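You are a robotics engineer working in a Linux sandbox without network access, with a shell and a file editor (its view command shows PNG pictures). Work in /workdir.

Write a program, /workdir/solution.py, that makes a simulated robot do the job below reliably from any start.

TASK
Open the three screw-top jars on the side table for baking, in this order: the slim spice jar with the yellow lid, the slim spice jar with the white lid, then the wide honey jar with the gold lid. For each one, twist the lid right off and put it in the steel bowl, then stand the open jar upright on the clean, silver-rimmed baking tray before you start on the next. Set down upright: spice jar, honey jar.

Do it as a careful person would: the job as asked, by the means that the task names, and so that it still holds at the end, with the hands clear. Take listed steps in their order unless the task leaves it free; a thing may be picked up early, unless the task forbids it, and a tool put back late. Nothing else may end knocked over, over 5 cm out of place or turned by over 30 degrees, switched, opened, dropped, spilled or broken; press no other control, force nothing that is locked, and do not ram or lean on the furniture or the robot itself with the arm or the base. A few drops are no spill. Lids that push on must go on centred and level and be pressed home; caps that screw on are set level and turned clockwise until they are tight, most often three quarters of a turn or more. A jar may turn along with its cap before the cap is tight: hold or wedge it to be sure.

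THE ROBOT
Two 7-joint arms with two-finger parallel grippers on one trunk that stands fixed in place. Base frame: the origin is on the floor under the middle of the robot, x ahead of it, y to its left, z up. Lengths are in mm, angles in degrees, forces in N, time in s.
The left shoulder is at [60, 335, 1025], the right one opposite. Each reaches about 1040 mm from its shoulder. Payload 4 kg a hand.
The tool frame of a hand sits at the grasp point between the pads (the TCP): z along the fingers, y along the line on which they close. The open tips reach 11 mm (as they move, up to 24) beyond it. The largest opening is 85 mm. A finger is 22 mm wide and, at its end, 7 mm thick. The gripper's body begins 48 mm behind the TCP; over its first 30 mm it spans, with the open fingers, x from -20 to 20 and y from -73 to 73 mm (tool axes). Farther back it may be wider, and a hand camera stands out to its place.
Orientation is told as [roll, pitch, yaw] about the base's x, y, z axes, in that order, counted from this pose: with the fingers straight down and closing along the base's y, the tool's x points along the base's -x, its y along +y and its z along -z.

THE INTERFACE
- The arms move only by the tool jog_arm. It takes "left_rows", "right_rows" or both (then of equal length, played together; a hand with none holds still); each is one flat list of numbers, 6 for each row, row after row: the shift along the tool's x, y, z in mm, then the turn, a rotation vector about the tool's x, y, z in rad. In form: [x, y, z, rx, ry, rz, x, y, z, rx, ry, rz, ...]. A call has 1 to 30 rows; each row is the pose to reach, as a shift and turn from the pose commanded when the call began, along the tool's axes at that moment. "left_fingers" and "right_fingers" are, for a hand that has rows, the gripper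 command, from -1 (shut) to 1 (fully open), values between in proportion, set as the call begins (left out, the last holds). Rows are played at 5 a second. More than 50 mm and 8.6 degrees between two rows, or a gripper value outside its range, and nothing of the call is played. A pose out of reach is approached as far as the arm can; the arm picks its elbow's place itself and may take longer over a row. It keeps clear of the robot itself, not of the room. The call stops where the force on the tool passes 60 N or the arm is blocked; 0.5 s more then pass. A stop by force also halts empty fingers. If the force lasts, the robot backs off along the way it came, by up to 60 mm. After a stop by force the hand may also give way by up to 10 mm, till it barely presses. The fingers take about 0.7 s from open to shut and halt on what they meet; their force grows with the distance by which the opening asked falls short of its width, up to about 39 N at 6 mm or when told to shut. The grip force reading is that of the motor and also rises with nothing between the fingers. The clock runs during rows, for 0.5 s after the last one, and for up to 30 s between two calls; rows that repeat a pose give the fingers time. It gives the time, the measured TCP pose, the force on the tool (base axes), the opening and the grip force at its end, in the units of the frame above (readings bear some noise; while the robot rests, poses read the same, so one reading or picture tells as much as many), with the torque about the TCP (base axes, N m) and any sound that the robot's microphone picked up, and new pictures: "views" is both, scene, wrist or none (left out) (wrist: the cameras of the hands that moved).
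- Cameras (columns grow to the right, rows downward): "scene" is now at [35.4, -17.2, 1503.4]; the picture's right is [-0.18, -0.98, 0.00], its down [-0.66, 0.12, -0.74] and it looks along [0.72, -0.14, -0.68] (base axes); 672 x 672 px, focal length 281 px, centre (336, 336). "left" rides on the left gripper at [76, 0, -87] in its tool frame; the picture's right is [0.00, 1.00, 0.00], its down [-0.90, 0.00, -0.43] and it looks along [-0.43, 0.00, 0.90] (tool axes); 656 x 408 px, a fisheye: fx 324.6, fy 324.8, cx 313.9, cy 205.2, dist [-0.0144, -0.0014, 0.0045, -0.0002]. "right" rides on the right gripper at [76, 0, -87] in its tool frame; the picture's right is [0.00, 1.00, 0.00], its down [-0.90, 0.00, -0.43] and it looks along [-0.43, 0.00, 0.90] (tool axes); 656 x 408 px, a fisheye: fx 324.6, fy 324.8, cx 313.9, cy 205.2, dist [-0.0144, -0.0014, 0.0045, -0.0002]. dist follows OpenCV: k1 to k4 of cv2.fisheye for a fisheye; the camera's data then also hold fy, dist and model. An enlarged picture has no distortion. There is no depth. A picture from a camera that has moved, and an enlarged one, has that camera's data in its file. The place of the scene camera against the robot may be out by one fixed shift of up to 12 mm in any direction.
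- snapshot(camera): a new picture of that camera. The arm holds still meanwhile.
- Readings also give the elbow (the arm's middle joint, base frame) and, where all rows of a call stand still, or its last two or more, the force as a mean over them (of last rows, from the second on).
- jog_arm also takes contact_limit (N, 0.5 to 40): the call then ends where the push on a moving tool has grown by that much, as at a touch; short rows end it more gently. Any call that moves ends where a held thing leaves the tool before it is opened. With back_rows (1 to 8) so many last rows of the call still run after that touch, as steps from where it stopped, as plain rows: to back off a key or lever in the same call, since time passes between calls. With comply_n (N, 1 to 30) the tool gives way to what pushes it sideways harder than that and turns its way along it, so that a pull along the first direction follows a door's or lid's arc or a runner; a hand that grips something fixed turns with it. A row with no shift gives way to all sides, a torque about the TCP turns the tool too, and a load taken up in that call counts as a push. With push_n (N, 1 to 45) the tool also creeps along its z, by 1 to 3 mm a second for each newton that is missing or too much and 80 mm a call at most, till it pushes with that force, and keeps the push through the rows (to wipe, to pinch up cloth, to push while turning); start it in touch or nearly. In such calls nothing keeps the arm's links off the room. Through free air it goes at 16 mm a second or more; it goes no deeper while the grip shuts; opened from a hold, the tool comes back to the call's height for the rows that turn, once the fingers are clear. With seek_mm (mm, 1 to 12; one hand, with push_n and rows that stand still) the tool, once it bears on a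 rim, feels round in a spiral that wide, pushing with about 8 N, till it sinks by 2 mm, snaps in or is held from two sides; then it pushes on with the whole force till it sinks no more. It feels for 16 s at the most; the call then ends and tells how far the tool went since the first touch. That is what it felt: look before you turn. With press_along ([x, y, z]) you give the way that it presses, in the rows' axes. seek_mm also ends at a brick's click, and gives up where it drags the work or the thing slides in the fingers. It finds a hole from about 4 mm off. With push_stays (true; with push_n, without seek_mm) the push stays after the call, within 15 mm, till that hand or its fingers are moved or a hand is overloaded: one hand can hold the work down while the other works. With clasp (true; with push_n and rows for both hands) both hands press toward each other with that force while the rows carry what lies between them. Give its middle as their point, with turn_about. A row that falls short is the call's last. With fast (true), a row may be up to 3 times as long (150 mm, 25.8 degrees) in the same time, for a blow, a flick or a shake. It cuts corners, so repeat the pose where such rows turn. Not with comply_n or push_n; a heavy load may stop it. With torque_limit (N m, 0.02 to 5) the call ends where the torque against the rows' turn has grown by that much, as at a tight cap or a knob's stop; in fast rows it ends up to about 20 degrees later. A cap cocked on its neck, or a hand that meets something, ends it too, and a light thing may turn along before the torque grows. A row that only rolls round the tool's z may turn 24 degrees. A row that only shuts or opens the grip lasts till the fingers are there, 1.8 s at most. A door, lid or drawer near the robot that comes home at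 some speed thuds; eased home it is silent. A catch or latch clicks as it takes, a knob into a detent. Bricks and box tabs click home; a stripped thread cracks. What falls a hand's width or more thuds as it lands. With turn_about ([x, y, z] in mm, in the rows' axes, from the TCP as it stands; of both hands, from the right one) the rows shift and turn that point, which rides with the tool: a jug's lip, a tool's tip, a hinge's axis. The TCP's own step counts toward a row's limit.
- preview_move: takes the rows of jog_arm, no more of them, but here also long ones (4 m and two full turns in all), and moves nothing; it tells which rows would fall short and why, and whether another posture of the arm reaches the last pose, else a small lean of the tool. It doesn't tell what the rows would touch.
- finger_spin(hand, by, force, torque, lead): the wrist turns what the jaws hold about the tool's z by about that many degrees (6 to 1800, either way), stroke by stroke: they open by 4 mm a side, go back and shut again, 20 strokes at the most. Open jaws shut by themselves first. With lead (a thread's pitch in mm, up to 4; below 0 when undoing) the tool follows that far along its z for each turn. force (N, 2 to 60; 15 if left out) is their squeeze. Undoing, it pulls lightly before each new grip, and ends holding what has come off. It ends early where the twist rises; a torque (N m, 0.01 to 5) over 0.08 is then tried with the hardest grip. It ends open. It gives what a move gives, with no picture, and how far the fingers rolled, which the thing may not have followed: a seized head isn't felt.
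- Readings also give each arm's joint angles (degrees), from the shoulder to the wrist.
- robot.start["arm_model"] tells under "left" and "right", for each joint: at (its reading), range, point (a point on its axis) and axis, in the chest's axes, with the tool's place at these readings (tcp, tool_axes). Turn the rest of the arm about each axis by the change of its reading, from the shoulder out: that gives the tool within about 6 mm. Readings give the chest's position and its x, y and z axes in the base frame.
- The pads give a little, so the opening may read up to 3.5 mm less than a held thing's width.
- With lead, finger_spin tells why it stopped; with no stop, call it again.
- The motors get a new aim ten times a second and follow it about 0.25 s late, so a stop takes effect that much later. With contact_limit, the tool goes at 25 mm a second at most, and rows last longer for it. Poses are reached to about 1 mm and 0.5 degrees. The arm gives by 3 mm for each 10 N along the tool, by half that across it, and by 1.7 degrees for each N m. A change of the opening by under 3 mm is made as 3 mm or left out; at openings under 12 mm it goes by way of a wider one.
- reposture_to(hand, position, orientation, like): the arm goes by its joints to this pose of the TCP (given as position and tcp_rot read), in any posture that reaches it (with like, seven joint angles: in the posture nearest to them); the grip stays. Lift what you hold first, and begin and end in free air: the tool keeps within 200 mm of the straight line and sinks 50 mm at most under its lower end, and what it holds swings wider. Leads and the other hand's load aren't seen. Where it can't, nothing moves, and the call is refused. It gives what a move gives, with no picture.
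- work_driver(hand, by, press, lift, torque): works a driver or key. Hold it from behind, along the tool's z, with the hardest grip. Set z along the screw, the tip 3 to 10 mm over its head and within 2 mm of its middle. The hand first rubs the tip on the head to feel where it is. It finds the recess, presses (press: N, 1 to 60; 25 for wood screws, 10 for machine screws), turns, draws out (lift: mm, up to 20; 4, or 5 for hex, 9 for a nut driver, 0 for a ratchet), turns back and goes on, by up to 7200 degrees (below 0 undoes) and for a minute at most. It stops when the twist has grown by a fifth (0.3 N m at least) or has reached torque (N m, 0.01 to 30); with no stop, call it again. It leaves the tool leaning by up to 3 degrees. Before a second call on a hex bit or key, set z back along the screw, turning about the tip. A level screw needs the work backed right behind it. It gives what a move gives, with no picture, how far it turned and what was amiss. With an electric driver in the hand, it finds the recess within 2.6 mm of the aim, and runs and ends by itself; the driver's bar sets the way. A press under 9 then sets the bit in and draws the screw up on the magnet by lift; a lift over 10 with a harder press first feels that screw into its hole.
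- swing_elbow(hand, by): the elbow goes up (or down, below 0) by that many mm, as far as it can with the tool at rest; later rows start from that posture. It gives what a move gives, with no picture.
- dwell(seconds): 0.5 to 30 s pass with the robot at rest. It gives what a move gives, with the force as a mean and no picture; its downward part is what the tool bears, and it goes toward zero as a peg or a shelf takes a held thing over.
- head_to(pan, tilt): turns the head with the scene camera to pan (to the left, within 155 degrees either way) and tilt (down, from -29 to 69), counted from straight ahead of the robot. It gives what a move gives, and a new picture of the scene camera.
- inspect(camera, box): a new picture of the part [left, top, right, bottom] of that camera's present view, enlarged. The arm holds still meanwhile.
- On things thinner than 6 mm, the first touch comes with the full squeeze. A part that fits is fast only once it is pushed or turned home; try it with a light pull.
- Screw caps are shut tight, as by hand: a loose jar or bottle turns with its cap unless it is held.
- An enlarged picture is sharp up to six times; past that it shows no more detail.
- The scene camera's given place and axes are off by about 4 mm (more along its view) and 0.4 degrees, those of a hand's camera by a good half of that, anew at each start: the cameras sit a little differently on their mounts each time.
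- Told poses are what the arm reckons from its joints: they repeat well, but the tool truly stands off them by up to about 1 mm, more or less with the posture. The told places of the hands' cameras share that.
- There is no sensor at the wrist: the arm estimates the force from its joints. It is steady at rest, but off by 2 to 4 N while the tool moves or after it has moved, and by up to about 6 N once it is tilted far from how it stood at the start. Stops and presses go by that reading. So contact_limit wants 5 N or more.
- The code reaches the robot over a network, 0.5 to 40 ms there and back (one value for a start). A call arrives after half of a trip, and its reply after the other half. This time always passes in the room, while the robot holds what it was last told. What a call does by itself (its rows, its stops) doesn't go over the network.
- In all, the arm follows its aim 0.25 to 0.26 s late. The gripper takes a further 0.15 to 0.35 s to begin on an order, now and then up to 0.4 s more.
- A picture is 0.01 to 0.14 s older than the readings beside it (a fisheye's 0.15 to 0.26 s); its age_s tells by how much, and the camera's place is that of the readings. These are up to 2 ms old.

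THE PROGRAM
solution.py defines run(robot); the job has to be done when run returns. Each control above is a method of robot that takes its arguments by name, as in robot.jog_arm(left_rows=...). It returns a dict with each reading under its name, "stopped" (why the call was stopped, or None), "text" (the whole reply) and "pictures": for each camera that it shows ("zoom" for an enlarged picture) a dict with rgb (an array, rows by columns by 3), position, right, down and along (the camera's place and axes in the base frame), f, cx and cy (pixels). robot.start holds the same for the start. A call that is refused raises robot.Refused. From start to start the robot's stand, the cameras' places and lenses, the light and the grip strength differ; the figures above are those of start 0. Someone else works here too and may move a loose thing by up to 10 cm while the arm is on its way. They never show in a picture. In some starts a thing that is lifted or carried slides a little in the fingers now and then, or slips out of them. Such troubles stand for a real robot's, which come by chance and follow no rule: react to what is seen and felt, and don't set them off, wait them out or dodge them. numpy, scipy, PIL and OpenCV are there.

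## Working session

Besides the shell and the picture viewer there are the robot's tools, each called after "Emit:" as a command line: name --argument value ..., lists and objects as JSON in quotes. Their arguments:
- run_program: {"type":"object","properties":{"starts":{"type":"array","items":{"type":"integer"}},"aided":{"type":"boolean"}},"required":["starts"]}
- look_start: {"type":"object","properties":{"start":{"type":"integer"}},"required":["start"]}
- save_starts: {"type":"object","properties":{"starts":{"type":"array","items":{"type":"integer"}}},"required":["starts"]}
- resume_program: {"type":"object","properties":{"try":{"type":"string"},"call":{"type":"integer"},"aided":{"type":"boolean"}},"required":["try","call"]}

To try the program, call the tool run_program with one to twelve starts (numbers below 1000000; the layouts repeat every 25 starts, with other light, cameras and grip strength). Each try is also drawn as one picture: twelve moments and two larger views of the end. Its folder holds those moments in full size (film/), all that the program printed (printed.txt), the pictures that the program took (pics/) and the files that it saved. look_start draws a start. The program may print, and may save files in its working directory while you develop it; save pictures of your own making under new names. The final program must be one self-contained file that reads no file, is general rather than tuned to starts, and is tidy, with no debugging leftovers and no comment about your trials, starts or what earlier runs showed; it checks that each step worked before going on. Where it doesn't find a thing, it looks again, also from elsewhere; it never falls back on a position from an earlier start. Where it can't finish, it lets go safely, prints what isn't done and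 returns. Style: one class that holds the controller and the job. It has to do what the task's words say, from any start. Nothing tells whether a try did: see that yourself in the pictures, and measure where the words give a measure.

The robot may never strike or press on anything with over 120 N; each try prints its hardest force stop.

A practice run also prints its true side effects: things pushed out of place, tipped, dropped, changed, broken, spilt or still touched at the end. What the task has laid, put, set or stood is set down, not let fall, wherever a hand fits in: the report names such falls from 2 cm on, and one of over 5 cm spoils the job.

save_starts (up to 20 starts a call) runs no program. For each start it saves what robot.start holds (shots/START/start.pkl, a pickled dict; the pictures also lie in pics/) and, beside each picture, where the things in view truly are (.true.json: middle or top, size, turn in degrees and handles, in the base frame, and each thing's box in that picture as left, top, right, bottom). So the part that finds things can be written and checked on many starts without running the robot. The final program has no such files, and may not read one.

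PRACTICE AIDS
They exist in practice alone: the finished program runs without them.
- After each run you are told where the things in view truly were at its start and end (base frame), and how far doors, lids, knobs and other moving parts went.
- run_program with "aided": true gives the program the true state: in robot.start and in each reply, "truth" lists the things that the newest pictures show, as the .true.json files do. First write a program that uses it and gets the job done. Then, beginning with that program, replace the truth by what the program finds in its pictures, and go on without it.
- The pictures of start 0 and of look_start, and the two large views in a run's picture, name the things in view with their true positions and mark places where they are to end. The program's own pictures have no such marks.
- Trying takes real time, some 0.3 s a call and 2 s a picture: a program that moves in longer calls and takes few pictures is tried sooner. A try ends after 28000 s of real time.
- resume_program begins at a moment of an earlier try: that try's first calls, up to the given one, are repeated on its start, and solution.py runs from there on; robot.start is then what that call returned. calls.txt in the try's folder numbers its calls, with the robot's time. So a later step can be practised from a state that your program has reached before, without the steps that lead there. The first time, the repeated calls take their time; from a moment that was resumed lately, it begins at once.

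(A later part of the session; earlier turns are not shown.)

```bash
cd /workdir; cat dev/main.py
```

```text
"""Opens three screw-top jars, puts their lids in the steel bowl and stands the jars on the clean tray.

The right hand holds each jar from the side while the left twists its lid off from above. Things are found by
laying their known shapes and colours over the camera pictures; heights are confirmed by touch.
"""
from collections import namedtuple
from itertools import product

import cv2
import numpy as np
from scipy.spatial.transform import Rotation

# Sizes are in mm, heights counted from what a thing stands on. Colours are ranges of log(red / green),
# log(green / blue) and log(green), counted from the picture's own grey.
Jar = namedtuple("Jar", "name radius height fill lid_radius lid_top lid_rings lid_colour fill_colour bowl_place tray_place")
JARS = (
    Jar("spice jar with the yellow lid", 21.5, 100, 75, 19.5, 103, (),
        lid_colour=((0.09, 0.26), (0.58, 1.6), (-0.3, 0.5)), fill_colour=((0.22, 0.45), (0.12, 0.38), (-0.9, -0.35)),
        bowl_place=(-21.5, -12, 180), tray_place=(-25, 100)),
    Jar("spice jar with the white lid", 21.5, 100, 75, 19.5, 103, (),
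        lid_colour=((-0.02, 0.06), (0.04, 0.13), (0.1, 0.6)), fill_colour=((0.25, 0.42), (0.5, 1.1), (-0.65, -0.1)),
        bowl_place=(21.5, -12, 180), tray_place=(-25, 5)),
    Jar("honey jar", 35.0, 96, 63, 30.0, 99, (17, 24, 28),
        lid_colour=((0.12, 0.23), (0.5, 0.76), (-1.2, 0.2)), fill_colour=((0.2, 0.75), (0.0, 0.15), (-1.5, -0.55)),
        bowl_place=(0, 32, 90), tray_place=(-25, -95)),
)
LID_UNDERSIDE = 85
BOWL_RADIUS, BOWL_HEIGHT, BOWL_FLOOR = 83.3, 61, 7
TRAY_HALF, TRAY_RIM, TRAY_FLOOR = np.array([132.0, 191.0]), 18, 4
TRAY_COLOUR = ((0.0, 0.07), (0.02, 0.12), (-0.4, 0.05))

SHOULDER = {"left": np.array([60.0, 335.0, 1025.0]), "right": np.array([60.0, -335.0, 1025.0])}
WRIST_BEHIND_TCP, WRIST_RANGE = 309, (255, 722)
TWIST_RANGE = 680        # level distance from the left shoulder within which that hand works well from above
GRIP_HEIGHT, GRIP_TILT, GRIP_YAW = 46, 12, 12
APPROACH = ((20, 200), (110, 160), (90, 50), (65, GRIP_HEIGHT), (6, GRIP_HEIGHT))  # (before the jar, height)
HALF_STROKE, THREAD_RISE = 50, 1.1  # half the turn of one stroke, and how far a lid rises in a stroke
LID_TRAVEL_HEIGHT = 175
TOUCH = 6                # N
MAX_SLIDE = 7            # a jar that has sunk further in the fingers is put down and taken anew
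ATTEMPTS = 5

UP = np.array([0.0, 0.0, 1.0])
FINGERS_DOWN = np.diag([-1.0, 1.0, -1.0])


# ---------------------------------------------------------------------------------------------------- geometry

def heading(yaw):
    """Level unit vectors at the given angles."""
    yaw = np.radians(yaw)
    return np.stack([np.cos(yaw), np.sin(yaw), 0 * yaw], axis=-1)


def distance(a, b):
    """Level distance between points."""
    return np.linalg.norm(np.asarray(a)[..., :2] - np.asarray(b)[..., :2], axis=-1)


def turned(points, yaw):
    """Points (n, 3) turned about the vertical by each of the angles (...): (..., n, 3)."""
    yaw = np.asarray(yaw, float)[..., None]
    return points[:, :1] * heading(yaw) + points[:, 1:2] * heading(yaw + 90) + points[:, 2:] * UP


def grid(centre, half, step):
    """All points of a regular grid that reaches `half` to either side of `centre`."""
    axes = [c + s * np.arange(-(h // s), h // s + 1) for c, h, s in np.broadcast(centre, half, step)]
    return np.stack(np.meshgrid(*axes, indexing="ij"), axis=-1).reshape(-1, len(axes))


def tool_axes(roll_pitch_yaw):
    return Rotation.from_euler("xyz", roll_pitch_yaw, degrees=True).as_matrix() @ FINGERS_DOWN


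def hand_angles(hand, yaw):
    """Working orientations: the left points down, the right points along `yaw`; at 0 the camera is ahead or on top."""
    return [0, 0, 180 + yaw] if hand == "left" else [0, 90 - GRIP_TILT, 180 + yaw]


def tip_length(opening):
    """How far the fingertips reach beyond the TCP; they swing forward as they close."""
    return np.sqrt(57.15 ** 2 - (opening / 2 - 4.9) ** 2) - 32


def hand_spheres(opening):
    """Spheres (x, y, z, radius) in the tool frame that cover a gripper, its camera and its wrist."""
    fingers = [(0, side * (opening / 2 + out), z, radius) for side in (-1, 1)
               for out, z, radius in ((2, 12, 10), (5, -8, 12), (15, -35, 16))]
    body = [(0, 0, -z, radius) for z, radius in ((85, 38), (125, 42), (170, 46), (220, 46), (270, 50), (320, 55))]
    return np.array(fingers + body + [(76, 0, -105, 28)], float)


# ------------------------------------------------------------------------------------------------------ vision

def develop(picture):
    """Adds a white-balanced colour map and a map of edge directions (as doubled angles) to a picture."""
    logs = np.log(cv2.GaussianBlur(picture["rgb"].astype(np.float32), (0, 0), 0.8) + 12)
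    colour = np.dstack([logs[..., 0] - logs[..., 1], logs[..., 1] - logs[..., 2], logs[..., 1]])
    grey = np.median(colour[logs[..., 1] >= np.percentile(logs[..., 1], 90) - 0.9], axis=0)
    dx, dy = cv2.Scharr(logs, -1, 1, 0) / 32, cv2.Scharr(logs, -1, 0, 1) / 32
    xx, yy, xy = (dx * dx).sum(2), (dy * dy).sum(2), (dx * dy).sum(2)
    edges = np.dstack([yy - xx, -2 * xy]) / (xx + yy + 0.001 + 4 * np.median(xx + yy))[..., None]
    return dict(picture, position=np.array(picture["position"], float), colour=colour - grey, edges=edges)


def project(view, points):
    """Array coordinates (column, row) of base-frame points in a picture."""
    local = (points - view["position"]) @ np.column_stack([view["right"], view["down"], view["along"]])
    x, y, z = np.moveaxis(local, -1, 0)
    if view.get("model") == "fisheye":
        off_axis = np.hypot(x, y) + 1e-9
        angle = np.arctan2(off_axis, z)
        scale = angle * np.polyval([*view["dist"][::-1], 1], angle ** 2) / off_axis
    else:
        scale = 1 / np.maximum(z, 1)
    return np.stack([view["cx"] - 0.5 + view["f"] * x * scale,
                     view["cy"] - 0.5 + view.get("fy", view["f"]) * y * scale], axis=-1)


def sample(image, pixels):
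    """Interpolated values of an image, zero outside it."""
    flat = pixels.reshape(-1, 2).astype(np.float32)
    padded = np.pad(flat, ((0, -len(flat) % 1024), (0, 0))).reshape(-1, 1024, 2)
    values = cv2.remap(image, padded, None, cv2.INTER_LINEAR)
    return values.reshape(-1, *image.shape[2:])[:len(flat)].reshape(*pixels.shape[:-1], *image.shape[2:])


def pixels_per_mm(view, point):
    return view["f"] / np.linalg.norm(point - view["position"])


def sight(view, place):
    """Bearing of the camera from a place."""
    towards = view["position"] - place
    return np.degrees(np.arctan2(towards[..., 1], towards[..., 0]))


def colour_match(view, ranges):
    """Map that is 1 where the picture's colour lies in the ranges and fades to 0 outside them."""
    low, high = np.transpose(ranges)
    miss = (np.maximum(low - view["colour"], 0) + np.maximum(view["colour"] - high, 0)) / (0.04, 0.07, 0.12)
    return np.exp(-(miss ** 2).sum(2)).astype(np.float32)


def share(view, match, places, points):
    """Mean of a colour match over the points, for each of the places."""
    return sample(match, project(view, places[:, None] + points)).mean(1)


def edge_matcher(view, near, tolerance):
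    """Function that tells, from -1 to 1, how well edges run along outlines given as points and tangents."""
    edges = cv2.GaussianBlur(view["edges"], (0, 0), max(0.8, tolerance * pixels_per_mm(view, near)))

    def match(points, tangents):
        pixels = project(view, points)
        u, v = np.moveaxis(project(view, points + tangents) - pixels, -1, 0)
        wanted = np.stack([u * u - v * v, 2 * u * v], axis=-1) / (u * u + v * v + 1e-12)[..., None]
        return (sample(edges, pixels) * wanted).sum(-1).mean(-1)

    return match


def in_batches(score, candidates, size=5000):
    """Values of a vectorised score for many candidates."""
    return np.concatenate([score(batch) for batch in np.array_split(candidates, len(candidates) // size + 1)])


def peaks(scores, places, apart, count):
    """Indices of the highest scores whose places lie at least `apart` from each other."""
    scores, chosen = scores.copy(), []
    while len(chosen) < count and np.isfinite(scores.max()):
        chosen.append(scores.argmax())
        scores[distance(places, places[chosen[-1]]) < apart] = -np.inf
    return chosen


def climb(score, start, step, halvings):
    """Local maximum of a vectorised score, by ever finer grids: (place, score). A step of 0 fixes that value."""
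    best, step = np.array(start, float), np.array(step, float)
    stencil = np.array(list(product(*[(0, -1, 1, -2, 2, -3, 3) if s else (0,) for s in step])))
    for _ in range(halvings):
        for _ in range(4):
            scores = score(best + stencil * step)
            move = stencil[scores.argmax()]
            best = best + move * step
            if np.abs(move).max() < 3:
                break
        step = step / 2
    return best, scores.max()


def arc(radius, z, middle=0, span=360, count=48):
    """Points and tangents of a level arc round the z axis."""
    angles = middle + span * ((np.arange(count) + 0.5) / count - 0.5)
    return radius * heading(angles) + z * UP, heading(angles + 90)


def flanks(view, foot, radius, low, high, count):
    """Points and tangents of the two sides of an upright cylinder, as the camera sees them."""
    angle = np.degrees(np.arccos(radius / max(distance(view["position"], foot), radius)))
    sides = radius * heading(sight(view, foot) + np.array([-angle, angle]))
    points = (sides[:, None] + np.linspace(low, high, count)[:, None] * UP).reshape(-1, 3)
    return points, np.broadcast_to(UP, points.shape)


def lid_outline(view, jar, foot):
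    facing = sight(view, foot)
    return [arc(0.955 * jar.lid_radius, jar.lid_top, facing + 180, 170, 24),
            arc(jar.lid_radius, LID_UNDERSIDE, facing, 150, 20),
            flanks(view, foot, 0.985 * jar.lid_radius, LID_UNDERSIDE + 3, jar.lid_top - 3, 6)]


def jar_outline(view, jar, foot, closed):
    body = [flanks(view, foot, jar.radius - 0.4, 10, jar.fill, 10),
            arc(jar.radius - 0.5, 1.5, sight(view, foot), 120, 10)]
    return body + (lid_outline(view, jar, foot) if closed else [arc(jar.lid_radius - 3, jar.height, count=30)])


def fit_outline(view, parts, start, in_depth):
    """Shifts an outline, given as parts of (points, tangents), onto the picture's edges: (place, score).

    With `in_depth` the outline's size in the picture tells its distance; otherwise it keeps its height.
    """
    points, tangents = (np.concatenate(column) for column in zip(*parts))
    axes, step = np.eye(3), np.array([1.5, 1.5, 0.0])
    if in_depth:
        ray = start + points.mean(0) - view["position"]
        along, across = ray / np.linalg.norm(ray), heading(sight(view, start) + 90)
        axes, step[2] = np.array([across, np.cross(along, across), along]), 0.03 * np.linalg.norm(ray)
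    shift = np.zeros(3)
    for tolerance, scale, halvings in ((0.8, 1, 2), (0, 0.25, 3)):
        match = edge_matcher(view, start, tolerance)
        shift, score = climb(lambda at: match((start + at @ axes)[:, None] + points, tangents),
                             shift, scale * step, halvings)
    return start + shift @ axes, score


def lid_likeness(view, jar, feet):
    """How much the picture's colours look like this jar's lid, for a jar standing at each of the feet."""
    match, facing = colour_match(view, jar.lid_colour), sight(view, feet)[:, None]
    top = share(view, match, feet, arc(0.75 * jar.lid_radius, jar.lid_top, count=8)[0])
    wall = share(view, match, feet, jar.lid_radius * heading(facing + (-50, 0, 50)) + (LID_UNDERSIDE + 6) * UP)
    beside = share(view, match, feet, (jar.lid_radius + 6) * heading(facing + (-90, 90)) + jar.lid_top * UP)
    return np.maximum(0.7 * top + 0.3 * wall - 0.4 * beside, 0)


def fill_likeness(view, jar, feet):
    """How much the picture's colours look like this jar's contents, for a jar standing at each of the feet."""
    match, facing = colour_match(view, jar.fill_colour), sight(view, feet)[:, None]
    front = (jar.radius - 2) * heading(facing + np.linspace(-60, 60, 5))
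    band = np.mean([share(view, match, feet, front + (jar.fill - drop) * UP) for drop in (2, 7, 12)], axis=0)
    beside = share(view, match, feet, (jar.radius + 8) * heading(facing + (-90, 90)) + (jar.fill - 7) * UP)
    return np.maximum(band - 0.5 * beside, 0)


def fit_where_alike(view, feet, likeness, outline, least_fit, in_depth=False):
    """Fits an outline at the middle one of the feet and where the colours match best: the best fit, or None."""
    alike = likeness(feet)
    best, best_score = None, 0
    for i in [len(feet) // 2, *peaks(alike, feet, 13, 4)]:
        if alike[i] < max(0.35, 0.6 * alike.max()):
            continue
        place, fit = fit_outline(view, outline(feet[i]), feet[i], in_depth)
        alike_there = likeness(place[None])[0]
        if fit > least_fit and alike_there > 0.25 and fit * np.sqrt(alike_there) > best_score:
            best, best_score = place, fit * np.sqrt(alike_there)
    return best


def find_jar(view, jar, closed, around, half, in_depth=False):
    """Foot of an upright jar within `half` of a point on its support, or None."""
    def likeness(feet):
        fill = fill_likeness(view, jar, feet)
        return np.sqrt(fill * lid_likeness(view, jar, feet)) if closed else fill

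    return fit_where_alike(view, grid(around, (half, half, 0), 4), likeness,
                           lambda foot: jar_outline(view, jar, foot, closed), 0.4 if closed else 0.3, in_depth)


def find_lid(view, jar, around, half):
    """Middle of the underside of a level lid within `half` of a point at that height, or None."""
    rings = [arc(radius, jar.lid_top, count=24) for radius in jar.lid_rings]
    foot = fit_where_alike(view, grid(around - LID_UNDERSIDE * UP, (half, half, 0), 3),
                           lambda feet: lid_likeness(view, jar, feet),
                           lambda at: lid_outline(view, jar, at) + rings, 0.3 if rings else 0.45)
    return None if foot is None else foot + LID_UNDERSIDE * UP


def fit_lid(view, jar, lid):
    """Like find_lid, for a lid whose place is known to a few mm; by its far edge alone, since its top may glare."""
    far_edge = arc(0.955 * jar.lid_radius, jar.lid_top - LID_UNDERSIDE, sight(view, lid) + 180, 200)
    fits = [fit_outline(view, [far_edge], start, in_depth=False) for start in grid(lid, (5, 5, 0), 5)]
    place, fit = max(fits, key=lambda result: result[1])
    return place if fit > 0.5 and distance(place, lid) < 12 else None


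def find_bowl(view, around, half, half_height=0):
    """Middle of the bowl's base within `half` of a point, by its rim, or None."""
    points, tangents = arc(BOWL_RADIUS, BOWL_HEIGHT)
    match = edge_matcher(view, around, 2)
    places = grid(around, (half, half, half_height), (5, 5, 25))
    scores = in_batches(lambda at: match(at[:, None] + points, tangents), places)
< truncated lines 305-648 >
...lf.table + 100:
                self.withdraw(jar)
            self.rest("right")
            self.survey()
            self.grip_yaw = self.plan_grasp(jar, GRIP_YAW)
        raise RuntimeError(f"the {jar.name} couldn't be gripped")

    def close_in_on(self, jar):
        """Brings the open right hand round a jar, looking on the way. Tells whether the jar stayed as expected."""
        for stage, (step, search, tolerance) in enumerate(((45, 0, 0), (35, 60, 45), (35, 40, 14), (25, 0, 0), (15, 16, 12))):
            *position, yaw = self.approach_path(jar, self.grip_yaw)[stage]
            self.move("right", position, yaw, step, opening=2 * jar.radius + 24)
            if not search:
                continue
            view = self.look("right")
            foot = find_jar(view, jar, jar not in self.opened, self.ground(self.jars[jar]), search, in_depth=True)
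            if foot is None or distance(foot, self.jars[jar]) > tolerance:
                return False
            if not self.table_felt:
                self.table = foot[2]
            self.jars[jar] = foot
            if stage < 3 and not self.way_is_free(jar, view):
                return False
        return self.move("right", self.ground(self.jars[jar]) + GRIP_HEIGHT * UP, self.grip_yaw, step=10)

    def way_is_free(self, jar, view):
        """Notes where a picture shows the other shut jars, and tells whether the rest of the approach still clears them."""
        for other in JARS:
            if other != jar and other not in self.opened:
                foot = find_jar(view, other, True, self.ground(self.jars[other]), 130, in_depth=True)
                if foot is not None and abs(foot[2] - self.ground(foot)[2]) < 10:
                    self.jars[other] = foot
        path = self.approach_path(jar, self.grip_yaw)
        return self.clearance("right", np.linspace(path[2], path[-1], 10), 2 * jar.radius + 24, ignore=jar).min() > -2

    def withdraw(self, jar):
        """Opens the right hand and takes it back from a jar and up."""
        self.held["right"] = None
        self.set_fingers("right", 2 * jar.radius + 24)
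        self.shift("right", -70 * heading(self.grip_yaw) + 20 * UP, step=20)
        self.shift("right", -30 * heading(self.grip_yaw) + 100 * UP)

    def carry(self, jar, lift, route_on):
        """Lifts the held jar, follows `route_on(jar)` until that is empty and stands the jar down, still gripped.

        A jar that slides far is stood down early. Tells whether the jar still sits in the fingers as it did.
        """
        before, foot = self.look("right"), self.ground(self.jars[jar])
        position, axes = self.pose("right")
        in_hand = axes.T @ (foot - position)
        route, slide = [np.r_[position + lift * UP, self.grip_yaw]], np.inf
        for leg in range(12):
            *goal, self.grip_yaw = route.pop(0)
            arrived = self.move("right", goal, self.grip_yaw, step=25 if leg else 10)
            position, axes = self.pose("right")
            self.jars[jar] = position + axes @ in_hand
            steady = arrived and self.grips("right", jar.radius)
            slide = measure_slide(jar, before, foot, self.look("right"), self.jars[jar]) if steady else np.inf
            if slide > MAX_SLIDE or not (route := route or route_on(jar)):
                break
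        self.stand_down(jar)
        return abs(slide) <= 2

    def stand_down(self, jar):
        """Lowers the right hand until the jar in it stands."""
        self.call("dwell", seconds=0.5)
        if self.readings["right_width"] < jar.lid_radius:
            return
        lowest = self.ground(self.jars[jar])[2] + GRIP_HEIGHT - 10
        touched_at = np.inf
        for _ in range(3):
            position = self.pose("right")[0]
            if self.move("right", (*position[:2], lowest), step=4, touch=TOUCH):
                return
            height = self.pose("right")[0][2]
            if height < lowest + 14 or height > touched_at - 2:
                return
            touched_at = height

    def hold_for_opening(self, jar):
        """Ends with the jar standing on the table in the right hand, where the left hand can twist its lid."""
        for _ in range(ATTEMPTS):
            if not self.held["right"]:
                self.grasp(jar)
            if not self.route_to_work_spot(jar):
                return
            if not self.carry(jar, 20, self.route_to_work_spot):
                self.withdraw(jar)
        raise RuntimeError(f"the {jar.name} couldn't be brought in reach of the left hand")

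    def put_on_tray(self, jar):
        for _ in range(ATTEMPTS):
            if not self.held["right"]:
                self.grasp(jar)
            self.carry(jar, 42, self.route_to_tray)
            self.withdraw(jar)
            self.rest("right")
            self.survey()
            if self.inside_tray(self.jars[jar]) > jar.radius + 12:
                self.on_tray.add(jar)
                return
        raise RuntimeError(f"the {jar.name} couldn't be put on the tray")

    # ---- lids

    def centre_over_lid(self, jar, lid, yaw):
        """Middle of a lid, from a picture at each end of a stroke: the turn shows the camera's own error."""
        seen, axes = [], []
        for turn in (HALF_STROKE, -HALF_STROKE):
            self.move("left", lid + 85 * UP, yaw + turn, step=45, opening=2 * jar.lid_radius + 20)
            seen.append(fit_lid(self.look("left"), jar, lid))
            axes.append(self.pose("left")[1])
        if seen[0] is None or seen[1] is None:
            return lid
        error = np.r_[np.linalg.solve((axes[0] - axes[1])[:2, :2], (seen[0] - seen[1])[:2]), 0]
        if np.linalg.norm(error) > 10:
            return lid
        self.times_measured += 1
        self.left_camera_error += error / self.times_measured
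        return seen[0] - axes[0] @ error

    def feel_lid(self, jar, lid):
        """Height of the underside of a lid on its jar, from a touch on its top with shut fingers."""
        to_tcp = jar.lid_top - LID_UNDERSIDE + tip_length(0)
        self.move("left", lid + (to_tcp + 22) * UP, opening=0)
        if self.move("left", lid + (to_tcp - 14) * UP, step=3, touch=TOUCH):
            raise RuntimeError(f"the lid of the {jar.name} isn't where it was seen")
        height = self.pose("left")[0][2] - to_tcp
        self.shift("left", 12 * UP)
        self.set_fingers("left", 2 * jar.lid_radius + 20)
        return height

    def twist_lid_off(self, jar):
        """Turns the lid stroke by stroke until it lifts freely. Ends with it well above the jar."""
        lid = self.centre_over_lid(jar, self.ground(self.jars[jar]) + LID_UNDERSIDE * UP, self.grip_yaw)
        lid[2] = self.feel_lid(jar, lid)
        self.table += lid[2] - LID_UNDERSIDE - self.ground(lid)[2]
        self.table_felt, self.jars[jar] = True, lid
        grip, holder = lid + (3 + tip_length(2 * jar.lid_radius)) * UP, self.pose("right")[0]
        for stroke in range(12):
            self.move("left", grip, self.grip_yaw - HALF_STROKE, step=8, tied=stroke > 0)
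            self.set_fingers("left", 0)
            if not self.grips("right", jar.radius):
                raise RuntimeError(f"the right hand lost hold of the {jar.name}")
            self.held["left"] = jar
            grip = self.felt_middle(jar, grip, holder) + (stroke < 4) * THREAD_RISE * UP
            self.move("left", grip, self.grip_yaw + HALF_STROKE, tied=True)
            grip = self.felt_middle(jar, grip, holder)
            if stroke >= 2 and self.grips("left", jar.lid_radius) and self.lift_if_free(grip):
                self.opened.add(jar)
                return
            self.held["left"] = None
            self.set_fingers("left", 2 * jar.lid_radius + 18)
        raise RuntimeError(f"the lid of the {jar.name} doesn't come off")

    def felt_middle(self, jar, grip, holder):
        """`grip`, corrected by how far the gripped lid has drawn both hands along the left one's closing line."""
        position, axes = self.pose("left")
        drawn = (position - grip - (self.pose("right")[0] - holder)) @ axes[:, 1]
        return grip + np.clip(drawn, -3, 3) * axes[:, 1] if self.grips("left", jar.lid_radius) else grip

    def lift_if_free(self, grip):
        """Pulls at the lid, and lifts it off unless the jar comes along."""
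        apart = self.pose("left")[0][2] - self.pose("right")[0][2]
        self.move("left", grip + 12 * UP, step=6, tied=True)
        if self.pose("left")[0][2] - self.pose("right")[0][2] - apart > 6:
            if self.move("left", grip + 32 * UP, step=6, touch=15, tied=True) or self.readings["left_width"] < 30:
                return True
        self.move("left", grip, step=6, tied=True)
        return False

    def hover_over_bowl(self):
        """Takes the left hand over the bowl, following it if it has been moved, and gives the picture from there."""
        self.move("left", self.above(self.pose("left")[0], LID_TRAVEL_HEIGHT))
        for _ in range(ATTEMPTS):
            if not self.move("left", self.above(self.bowl - (20, 0, 0), LID_TRAVEL_HEIGHT), 0):
                continue
            view, expected = self.look("left"), self.above(self.bowl, 0)
            self.bowl = find_bowl(view, expected, 130)
            if self.bowl is None:
                self.move("left", *self.rest_pose("left"))
                self.bowl = self.search("bowl", lambda v, at: find_bowl(v, at, 200), expected)
            elif distance(self.bowl, expected) < 25:
                return view
        raise RuntimeError("the bowl doesn't stay in place")

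    def lay_lid_in_bowl(self, jar):
        """Sets the held lid down in the bowl, beside the others. Gives that place, or None if the lid has slipped."""
        for _ in range(ATTEMPTS):
            self.hover_over_bowl()
            bowl, (dx, dy, yaw) = self.above(self.bowl, 0), jar.bowl_place
            rest = bowl + (dx, dy, BOWL_FLOOR + 3 + tip_length(2 * jar.lid_radius))
            self.move("left", rest + 110 * UP, yaw - 180)
            again = find_bowl(self.look("left"), bowl, 110)
            if again is None or distance(again, bowl) < 8:
                break
        held = self.grips("left", jar.lid_radius) and self.move("left", rest + 30 * UP, step=25)
        for _ in range(3):
            if held and self.pose("left")[0][2] > rest[2] + 8:
                self.move("left", rest - 6 * UP, step=4, touch=TOUCH)
        held = held and self.grips("left", jar.lid_radius)
        self.held["left"] = None
        self.set_fingers("left", 2 * jar.lid_radius + 9)
        self.shift("left", 70 * UP, step=20)
        return rest if held else None

    def put_lid_in_bowl(self, jar):
        for _ in range(ATTEMPTS):
            laid = self.lay_lid_in_bowl(jar)
            seen = find_lid(self.hover_over_bowl(), jar, self.above(self.bowl, BOWL_FLOOR), 55)
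            if any(place is not None and distance(place, self.bowl) < BOWL_RADIUS - 20 for place in (seen, laid)):
                self.lids_in_bowl.add(jar)
                self.rest("left")
                return
            self.pick_up_lid(jar, self.find_stray_lid(jar))
        raise RuntimeError(f"the lid of the {jar.name} couldn't be put in the bowl")

    def find_stray_lid(self, jar):
        """Looks for a lid that has slipped: on its jar, then on the table with the right hand out of the way."""
        mouth = self.ground(self.jars[jar]) + (LID_UNDERSIDE + 5) * UP
        self.move("left", mouth + 100 * UP, self.grip_yaw, opening=85)
        lid = find_lid(self.look("left"), jar, mouth, 10)
        if lid is not None:
            return lid
        if self.held["right"]:
            self.rest("left")
            self.withdraw(jar)
            self.rest("right")
        for place, height in product((self.jars[jar], self.bowl), (220, 300)):
            self.move("left", self.above(place - (40, 0, 0), height), 0)
            lid = find_lid(self.look("left"), jar, self.above(place, 0), 260)
            if lid is not None and distance(lid, self.bowl) > BOWL_RADIUS - 20:
                return self.ground(lid)
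        raise RuntimeError(f"the lid of the {jar.name} has slipped and is nowhere to be seen")

    def pick_up_lid(self, jar, lid):
        """Takes a lid that lies loose on the table or on its jar with the left hand."""
        opening, to_tcp = 2 * jar.lid_radius + 20, 3 + tip_length(2 * jar.lid_radius)
        if lid[2] > self.table + LID_UNDERSIDE:
            lid = self.centre_over_lid(jar, lid, self.grip_yaw)
            lid[2], yaw = self.feel_lid(jar, lid + 8 * UP), self.grip_yaw
        else:
            self.move("left", self.above(lid, LID_TRAVEL_HEIGHT), 0, opening=opening)
            closer = find_lid(self.look("left"), jar, lid, 20)
            lid = lid if closer is None else closer
            yaws = np.arange(-120, 91, 15)
            paths = np.array([[(*lid + height * UP, yaw) for height in (LID_TRAVEL_HEIGHT, to_tcp)] for yaw in yaws])
            *position, yaw = self.choose_path("left", paths, np.abs(yaws), "pick up the lid", opening=opening)[0]
            self.move("left", position, yaw)
        self.move("left", lid + (to_tcp + 25) * UP, yaw)
        self.move("left", lid + to_tcp * UP, step=4, touch=TOUCH)
        self.set_fingers("left", 0)
        self.held["left"] = jar
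        self.shift("left", 30 * UP, step=6, touch=12)

    # ---- the end

    def check_result(self):
        """Looks once more for each open jar, and puts one back that has left the tray."""
        view = self.zoom(self.above(self.tray, 0), 320)
        for jar in JARS:
            self.on_tray.remove(jar)
            self.locate_jar(jar, view)
            if self.inside_tray(self.jars[jar]) > jar.radius:
                self.on_tray.add(jar)
            else:
                self.put_on_tray(jar)

    def let_go(self):
        """Sets down what the hands hold, opens them and takes them clear, as far as that is possible."""
        def free_left():
            jar = self.held["left"]
            if jar in self.opened:
                self.move("left", self.above(self.pose("left")[0], LID_TRAVEL_HEIGHT))
                self.move("left", self.above(self.bowl, LID_TRAVEL_HEIGHT), 0)
                self.move("left", self.above(self.bowl, 20), step=5, touch=TOUCH)
            self.held["left"] = None
            self.set_fingers("left", min(self.readings["left_width"] + 14, 85))
            self.rest("left")

        def free_right():
            jar = self.held["right"]
            if jar:
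                self.stand_down(jar)
            if self.pose("right")[0][2] < self.table + 100:
                self.withdraw(jar or JARS[-1])
            self.rest("right")

        for release in (free_left, free_right) if self.table else ():
            try:
                release()
            except (RuntimeError, self.robot.Refused) as trouble:
                print(f"While letting go: {trouble}")


def run(robot):
    JarOpener(robot).run()
```

```bash
cd /workdir; cat dev/t13.py; echo ------; cat dev/t5s.py; echo ------; cat dev/trace.py; echo -----; cat dev/data2.py; echo ----; cat dev/summ.py; echo ---; cat dev/lg.sh; echo ---; cat dev/tw.py; ls runs
```

```text
"""re-runs the logged finder calls of traced runs with the present code, against the truth"""
from data2 import *
from main import *
import collections,sys,pickle
K={'yellow':0,'white':1,'honey':2}; S=collections.defaultdict(list)
for d in sorted(sum((glob.glob(f'/workdir/runs/{p}_*') for p in sys.argv[2:]),[]))[int(sys.argv[1])::2]:
    for e in events(d):
        v=None; cam=e['line'].split()[3][:5]
        for c in e['calls']:
            m=re.match(r'(find_jar|find_lid)\(view, (\w+), (?:(True|False), )?(\[[^]]*\]), (\d+)(, in_depth=True)?\) -> (None|\[[^]]*\])',c)
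            if not m or not e['truth']: continue
            v=v or develop(load(e['f'])); jar=JARS[K[m[2]]]; at=arr(m[4])
            r=find_jar(v,jar,m[3]=='True',at,int(m[5]),bool(m[6])) if m[1]=='find_jar' else find_lid(v,jar,at,int(m[5]))
            name='lid' if m[1]=='find_lid' else 'honey jar' if m[2]=='honey' else 'spice jar'
            T=[p for n,p in e['truth'] if n==name]; ref=r if r is not None else at
            err=np.full(2,np.nan) if r is None else np.full(2,999.) if not T else (r-min(T,key=lambda p:distance(p,ref)))[:2]
            old=None if m[7]=='None' else arr(m[7])
            if (r is None)!=(old is None) or (r is not None and distance(r,old)>6): print(d[-7:],e['f'][-13:],c[:70],'old',old,'new',None if r is None else r.round(),err.round())
            S[m[1],cam,m[2],m[3],m[5]].append(np.r_[err,0])
pickle.dump(dict(S),open(f'/tmp/S{sys.argv[1]}.pkl','wb'))
------
import pickle,numpy as np,warnings; warnings.simplefilter('ignore')
np.set_printoptions(precision=1,suppress=True,linewidth=200)
A,B=[pickle.load(open(f'/tmp/S{i}.pkl','rb')) for i in (0,1)]
for k in sorted({*A,*B},key=str):
    v=np.array(A.get(k,[])+B.get(k,[])); print(f'{str(k):48s} found {np.isfinite(v[:,0]).sum()}/{len(v)} min',np.nanmin(v,0),'med',np.nanmedian(v,0),'max',np.nanmax(v,0))
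------


# ---- development trace
import builtins, json, time
np.set_printoptions(precision=1, suppress=True, linewidth=250)
_F = open('out.txt', 'w')
def _log(*a): builtins.print(*a, file=_F, flush=True)
def _short(x):
    if isinstance(x, Jar): return x.name.split()[-2]
    if isinstance(x, dict): return 'view'
    if callable(x): return 'fn'
    if isinstance(x, np.ndarray) and x.size > 16: return 'arr%s' % (x.shape,)
    if isinstance(x, (list, tuple)):
        try: return str(np.array(x, float)).replace('\n', '')
        except Exception: return 'seq'
    return str(x).replace('\n', '')
def _wrap(fn, name, skip=0, enter=False):
    def w(*a, **k):
        s = name + '(' + ', '.join([_short(x) for x in a[skip:]] + [f'{n}={_short(v)}' for n, v in k.items()]) + ')'
        if enter: _log('>>', s)
        t = time.process_time(); r = fn(*a, **k)
        if not enter or r is not None: _log('     =', s, '->', _short(r), '%.1fs' % (time.process_time() - t))
        return r
    return w
for _n in 'find_jar find_lid fit_lid find_bowl find_tray measure_slide'.split(): globals()[_n] = _wrap(globals()[_n], _n)
for _n in 'find_things survey check_result grasp withdraw carry stand_down twist_lid_off put_lid_in_bowl lay_lid_in_bowl find_stray_lid pick_up_lid put_on_tray let_go centre_over_lid feel_lid lift_if_free close_in_on'.split():
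    setattr(JarOpener, _n, _wrap(getattr(JarOpener, _n), _n, 1, True))
for _n in 'choose_path can_follow way_is_free'.split(): setattr(JarOpener, _n, _wrap(getattr(JarOpener, _n), _n, 1))
_call = JarOpener.call; _N = [0]
def _traced(self, control, **k):
    r = _call(self, control, **k); _N[0] += 1; t = self.readings
    h = k.get('hand') or ('left' if 'left_rows' in k else 'right' if 'right_rows' in k else None)
    s = f"{_N[0]:3d} t={t['time_s']:.1f} {control} {k.get('camera', '')}"
    if h: s += f"{h} p={t[h+'_position']} r={t[h+'_tcp_rot']} F={t[h+'_contact_force']} w={t[h+'_width']} q={np.round(t[h+'_joint angles']).astype(int).tolist()}"
    if h == 'left' and self.held['right'] and t['left_position'][2] < 840: s += f" R={t['right_position']}"
    if r['stopped']: s += ' STOP ' + r['stopped'][:150]
    s += ''.join(' SOUND ' + l for l in r['text'].split('\n') if 'sound' in l)
    _log(s)
    if r.get('pictures') and r.get('truth'):
        _log('       truth', '; '.join(f"{o['name']} {np.array(o.get('centre', o.get('top')))} {o.get('tilt', '')}" for o in r['truth'] if o['name'] not in ('floured tray', 'cooling rack')))
    return r
JarOpener.call = _traced
-----
"""pictures of traced runs, with the finder calls and truth lines that followed them"""
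import re,glob,numpy as np
from data import load
def arr(s): return np.array(s.strip('[]').split(),float)
def events(d):
    fs=sorted(f for f in glob.glob(d+'/pics/*.png') if '/000_' not in f); out=[]; cur=None
    for l in open(d+'/out.txt'):
        if re.match(r' *\d+ t=\S+ (snapshot|inspect|head_to)',l): cur=dict(f=fs[len(out)],line=l,calls=[],truth=[]); out.append(cur)
        elif l.strip().startswith('truth'): cur['truth']=[(m[0].strip(),arr(m[1])) for m in re.findall(r'([a-z ]+) (\[[^]]*\])',l.strip()[6:])]
        elif l.strip().startswith('=') and cur and '(view' in l or 'measure_slide' in l: cur['calls'].append(l.strip()[2:])
    assert len(out)==len(fs)
    return out
----
import re,sys,numpy as np
for d in sys.argv[1:]:
    L=[l.rstrip() for l in open(d+'/out.txt')]; out=[]; n=0
    for i,l in enumerate(L):
        m=re.match(r' *(\d+) t=(\S+) (\w+)',l)
        if m:
            n=m[1]
            if m[3]=='head_to' and int(n)>5: out.append(f'{n}:HEAD')
            if 'SOUND' in l: out.append(f"{n}:SOUND {l.split('SOUND')[1][:60]}")
            if 'STOP' in l and 'as much' not in l: out.append(f"{n}:STOP {l.split('STOP')[1][:90]}")
        m=re.search(r'= measure_slide\((\w+).*-> (\S+)',l)
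        if m and abs(float(m[2]))>2: out.append(f'{n}:slide {m[1]} {m[2]}')
        m=re.search(r'= (find_\w+|fit_lid)\(view, (\w+)?.*-> None',l)
        if m and '130, in_depth' not in l: out.append(f'{n}:{m[1]} {m[2]} None')
        m=re.search(r'= (close_in_on|lay_lid_in_bowl|way_is_free)\((\w+).*-> False',l)
        if m: out.append(f'{n}:{m[1]} {m[2]} False')
        if re.match('>> (find_stray|pick_up|let_go)',l): out.append(f'{n}:{l[3:18]}')
        if 'can_follow' in l and '-> False' in l: out.append(f'{n}:nofollow')
    print(d.split('/')[-1],sum('>> grasp' in l for l in L),'grasps',sum('>> lift_if' in l for l in L),'pulls',' | '.join(out))
---
#!/bin/bash
# compact log
grep -v -e '^ *truth' -e snapshot -e way_is -e can_follow "$1/out.txt" | sed -e 's/ q=[^]]*\] STOP/ STOP/' -e 's/jog_arm //' -e 's/: the force on the tool changed by as much.*//' | cut -c1-${2:-150}
---
import re,sys,numpy as np
np.set_printoptions(precision=1,suppress=True)
for d in sys.argv[1:]:
    L=[l for l in open(d+'/out.txt')]; out=[]; truth=None
    P=lambda l:np.array(eval(re.search(r'p=(\[.*?\])',l)[1])); F=lambda l:np.array(eval(re.search(r'F=(\[.*?\])',l)[1]))
    for i,l in enumerate(L):
        if l.strip().startswith('truth'): truth=[(m[0].strip(),np.array(m[1].strip('[]').split(),float)) for m in re.findall(r'([a-z ]+) (\[[^]]*\])',l.strip()[6:])]
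        m=re.search(r'= centre_over_lid\((\w+), \[([^]]*)\].* -> \[([^]]*)\]',l)
        if m:
            a,b=[np.array(m[k].split(),float) for k in (2,3)]; t=min([p for n,p in truth if n=='lid'],key=lambda p:np.linalg.norm(p-b))
            out.append(f"\n   {m[1]:6s} right cam {(a-t)[:2]} two-view {(b-t)[:2]}")
        if l.startswith('>> lift_if_free'): out.append(f"| side {np.linalg.norm(F(L[i-1])[:2]):.0f} rise {P(L[i+1])[2]-P(L[i-1])[2]:.1f} dF {F(L[i+1])[2]-F(L[i-1])[2]:.0f}")
    print(d[-7:],' '.join(out)[:900])
002_start0
003_start0
004_start0
005_start0
006_start0
007_start1
007_start2
007_start3
007_start4
007_start5
007_start6
008_start10
008_start11
008_start12
008_start13
008_start14
008_start15
008_start16
008_start17
008_start18
008_start7
008_start8
008_start9
009_start1
010_start1
010_start10
010_start5
010_start6
011_start19
011_start20
011_start21
011_start22
011_start23
011_start24
011_start25
011_start26
011_start27
011_start28
011_start29
011_start30
012_start25
013_start25
```

```bash
cd /workdir; sed -n 296,480p dev/main.py
```

```text
def find_bowl(view, around, half, half_height=0):
    """Middle of the bowl's base within `half` of a point, by its rim, or None."""
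    points, tangents = arc(BOWL_RADIUS, BOWL_HEIGHT)
    match = edge_matcher(view, around, 2)
    places = grid(around, (half, half, half_height), (5, 5, 25))
    scores = in_batches(lambda at: match(at[:, None] + points, tangents), places)
    rough = peaks(scores, project(view, places + BOWL_HEIGHT * UP), 7 * pixels_per_mm(view, around), 6)
    fits = [fit_outline(view, [arc(BOWL_RADIUS, BOWL_HEIGHT, count=120)], places[i], in_depth=True) for i in rough]
    fits = [(place, fit) for place, fit in fits if fit > 0.45 and abs(place[2] - around[2]) < max(half_height, 28)]
    if not fits:
        return None
    place, _ = max(fits, key=lambda result: result[1])
    if half_height:
        return place
    ray = place + BOWL_HEIGHT * UP - view["position"]
    return place + ray * (around[2] - place[2]) / ray[2]


def find_tray(view, around, half):
    """Pose (x, y, yaw) of the clean tray within `half` of a point on the table, by its edges and colour, or None."""
    square = np.array([(*p, 1) for end in (-1, 1) for t in np.linspace(-0.85, 0.85, 10) for p in ((end, t), (t, end))])
    outline = np.concatenate([square * (*TRAY_HALF, TRAY_RIM), square * (*TRAY_HALF - 10, TRAY_FLOOR)])
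    tangents = np.tile(np.abs(square) < 1, (2, 1)).astype(float)

    def placed(poses, points):
        return (poses * (1, 1, 0) + around[2] * UP)[:, None] + turned(points, poses[:, 2])

    def score(tolerance):
        match = edge_matcher(view, around, tolerance)
        return lambda poses: match(placed(poses, outline), turned(tangents, poses[:, 2]))

    poses = grid((*around[:2], 0), (half, half, 88), (14, 14, 8))
    pose, _ = climb(score(3), poses[in_batches(score(6), poses).argmax()], (4, 4, 2), 2)
    pose, fit = climb(score(0), pose, (1, 1, 0.5), 2)
    floor = placed(pose[None], grid(TRAY_FLOOR * UP, (*TRAY_HALF - 40, 0), 20))
    clean = sample(colour_match(view, TRAY_COLOUR), project(view, floor)).mean()
    return pose if fit > 0.45 and clean > 0.4 else None


def measure_slide(jar, before, foot_before, after, foot_after):
    """How far a held jar has sunk in the fingers since an earlier picture; infinite where it no longer looks alike.

    The feet are where the jar stood then, and where it would be now had it stayed put in the fingers.
    """
    def skin(view, foot, sunk):
        heights, angles = grid((68, sight(view, foot)), (32, 60), (1.5, 5)).T
        radii = np.interp(heights, (jar.fill + 3, LID_UNDERSIDE), (jar.radius, jar.lid_radius - 2))
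        points = foot + radii[:, None] * heading(angles) + (heights - sunk[:, None])[..., None] * UP
        texture = sample(cv2.GaussianBlur(view["colour"], (0, 0), 3), project(view, points)) * (3, 1.5, 1)
        texture = (texture - texture.mean(1, keepdims=True)).reshape(len(sunk), -1)
        return texture / (np.linalg.norm(texture, axis=1, keepdims=True) + 1e-6)

    slides = np.arange(-8.0, 45.0)
    likeness = skin(after, foot_after, slides) @ skin(before, foot_before, np.zeros(1))[0]
    return slides[likeness.argmax()] if likeness.max() > 0.55 else np.inf


# ----------------------------------------------------------------------------------------------------- the job

class JarOpener:
    """Drives the arms and cameras, keeps track of the things on the table and does the job."""

    def __init__(self, robot):
        self.robot = robot
        self.readings = dict(robot.start)
        self.aim = {hand: self.pose(hand) for hand in SHOULDER}
        self.held = dict.fromkeys(SHOULDER)  # for each hand, the jar whose body or lid it holds
        self.grip_yaw = GRIP_YAW
        self.head_view = None
        self.left_camera_error, self.times_measured = np.zeros(3), 0  # a running mean, in the tool frame
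        self.table, self.table_felt = None, False
        self.bowl = self.tray = None
        self.jars = {}  # where each jar stands
        self.opened, self.lids_in_bowl, self.on_tray = set(), set(), set()

    def run(self):
        try:
            self.unfold_arms()
            self.find_things()
            for jar in JARS:
                self.hold_for_opening(jar)
                self.twist_lid_off(jar)
                self.put_lid_in_bowl(jar)
                self.put_on_tray(jar)
            self.check_result()
        except (RuntimeError, self.robot.Refused) as trouble:
            print(f"Stopped: {trouble}")
            self.let_go()
        steps = ((self.opened, "open the {}"), (self.lids_in_bowl, "put the lid of the {} in the bowl"),
                 (self.on_tray, "stand the {} on the tray"))
        undone = [step.format(jar.name) for jar in JARS for done, step in steps if jar not in done]
        print("Not done: " + "; ".join(undone) if undone else "All jars stand open on the tray, their lids lie in the bowl.")

    # ---- arms

    def call(self, control, **arguments):
        reply = getattr(self.robot, control)(**arguments)
        self.readings.update(reply)
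        return reply

    def pose(self, hand):
        return np.array(self.readings[f"{hand}_position"], float), tool_axes(self.readings[f"{hand}_tcp_rot"])

    def row(self, start, axes, position, target_axes):
        return np.r_[axes.T @ (position - start), Rotation.from_matrix(axes.T @ target_axes).as_rotvec()]

    def move(self, hand, position, yaw=None, step=35, opening=None, touch=None, tied=False):
        """Moves a hand in a straight line, and tells whether it went all the way.

        It may end early at a push of `touch` newtons, or by trouble with what it holds; else that is an error.
        A hand that is `tied` to the other by what both hold goes by its commanded pose, not the measured one.
        """
        for _ in range(4):
            start, axes = self.aim[hand] if tied else self.pose(hand)
            target = np.array(position, float), axes if yaw is None else tool_axes(hand_angles(hand, yaw))
            row = self.row(start, axes, *target)
            count = int(np.ceil(max(np.linalg.norm(row[:3]) / step, np.degrees(np.linalg.norm(row[3:])) / 8.2, 1)))
            parts = np.minimum(np.arange(1, min(count + 1, 30) + 1) / count, 1)
            arguments = {f"{hand}_rows": np.outer(parts, row).ravel().tolist()}
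            if opening is not None:
                arguments[f"{hand}_fingers"] = min(opening / 42.5 - 1, 1)
            if touch:
                arguments["contact_limit"] = touch
            stopped = self.call("jog_arm", **arguments)["stopped"]
            self.aim[hand] = self.pose(hand) if stopped else target
            if stopped and not (touch or self.held[hand]):
                raise RuntimeError(f"the {hand} hand was held up ({stopped})")
            miss = self.row(*self.pose(hand), *target)
            if stopped or tied or (np.linalg.norm(miss[:3]) < 4 and np.linalg.norm(miss[3:]) < 0.04):
                return not stopped
        raise RuntimeError(f"the {hand} hand can't reach {np.round(position)}")

    def shift(self, hand, by, **how):
        return self.move(hand, self.pose(hand)[0] + by, **how)

    def set_fingers(self, hand, opening):
        self.call("jog_arm", **{f"{hand}_rows": [0.0] * 6, f"{hand}_fingers": min(opening / 42.5 - 1, 1)})

    def grips(self, hand, radius):
        """Whether the fingers are shut on something of that radius."""
        return -4.5 < self.readings[f"{hand}_width"] - 2 * radius < 2

    def can_follow(self, hand, poses):
        """Whether the arm can go through these poses (x, y, z, yaw) from where it is."""
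        rows = [self.row(*self.pose(hand), pose[:3], tool_axes(hand_angles(hand, pose[3]))) for pose in poses]
        return "fall short" not in self.robot.preview_move(**{f"{hand}_rows": np.ravel(rows).tolist()})["text"]

    def rest_pose(self, hand):
        """Place and yaw of a hand that is clear of the things and out of the head camera's way."""
        return ([560, 400, 1000], 0) if hand == "left" else ([680, -340, 900], 30)

    def unfold_arms(self):
        """Takes both arms to their rest poses, in postures that leave the wrists room to work."""
        for hand, posture in (("left", [0, 35, 0, 75, 0, 70, -40]), ("right", [-20, 60, -20, 130, 0, -80, 20])):
            position, yaw = self.rest_pose(hand)
            for higher in (0, 60, 120):
                try:
                    self.call("reposture_to", hand=hand, position=(position + higher * UP).tolist(),
                              orientation=hand_angles(hand, yaw), like=posture)
                    break
                except self.robot.Refused:
                    self.shift(hand, 40 * UP)
            if np.linalg.norm(self.pose(hand)[0] - position) > 4:
                self.move(hand, position, yaw)

    def rest(self, hand):
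        """Takes an empty hand straight up above the things, then to its rest pose."""
        position = self.pose(hand)[0]
        if position[2] < self.table + 150:
            self.move(hand, self.above(position, 160))
        if hand == "right" and position[0] < self.rest_pose(hand)[0][0] - 40:
            self.shift(hand, 90 * heading(self.grip_yaw) + 30 * UP)
        self.move(hand, *self.rest_pose(hand), step=45)

    # ---- what is where

    def above(self, place, height):
        return np.array([place[0], place[1], self.table + height], float)

    def inside_tray(self, places):
        """How far places lie inside the tray's outer edge; below 0 outside it."""
        offsets = np.asarray(places)[..., :2] - self.tray[:2]
        axes = heading(self.tray[2] + np.array([0, 90]))[:, :2]
```

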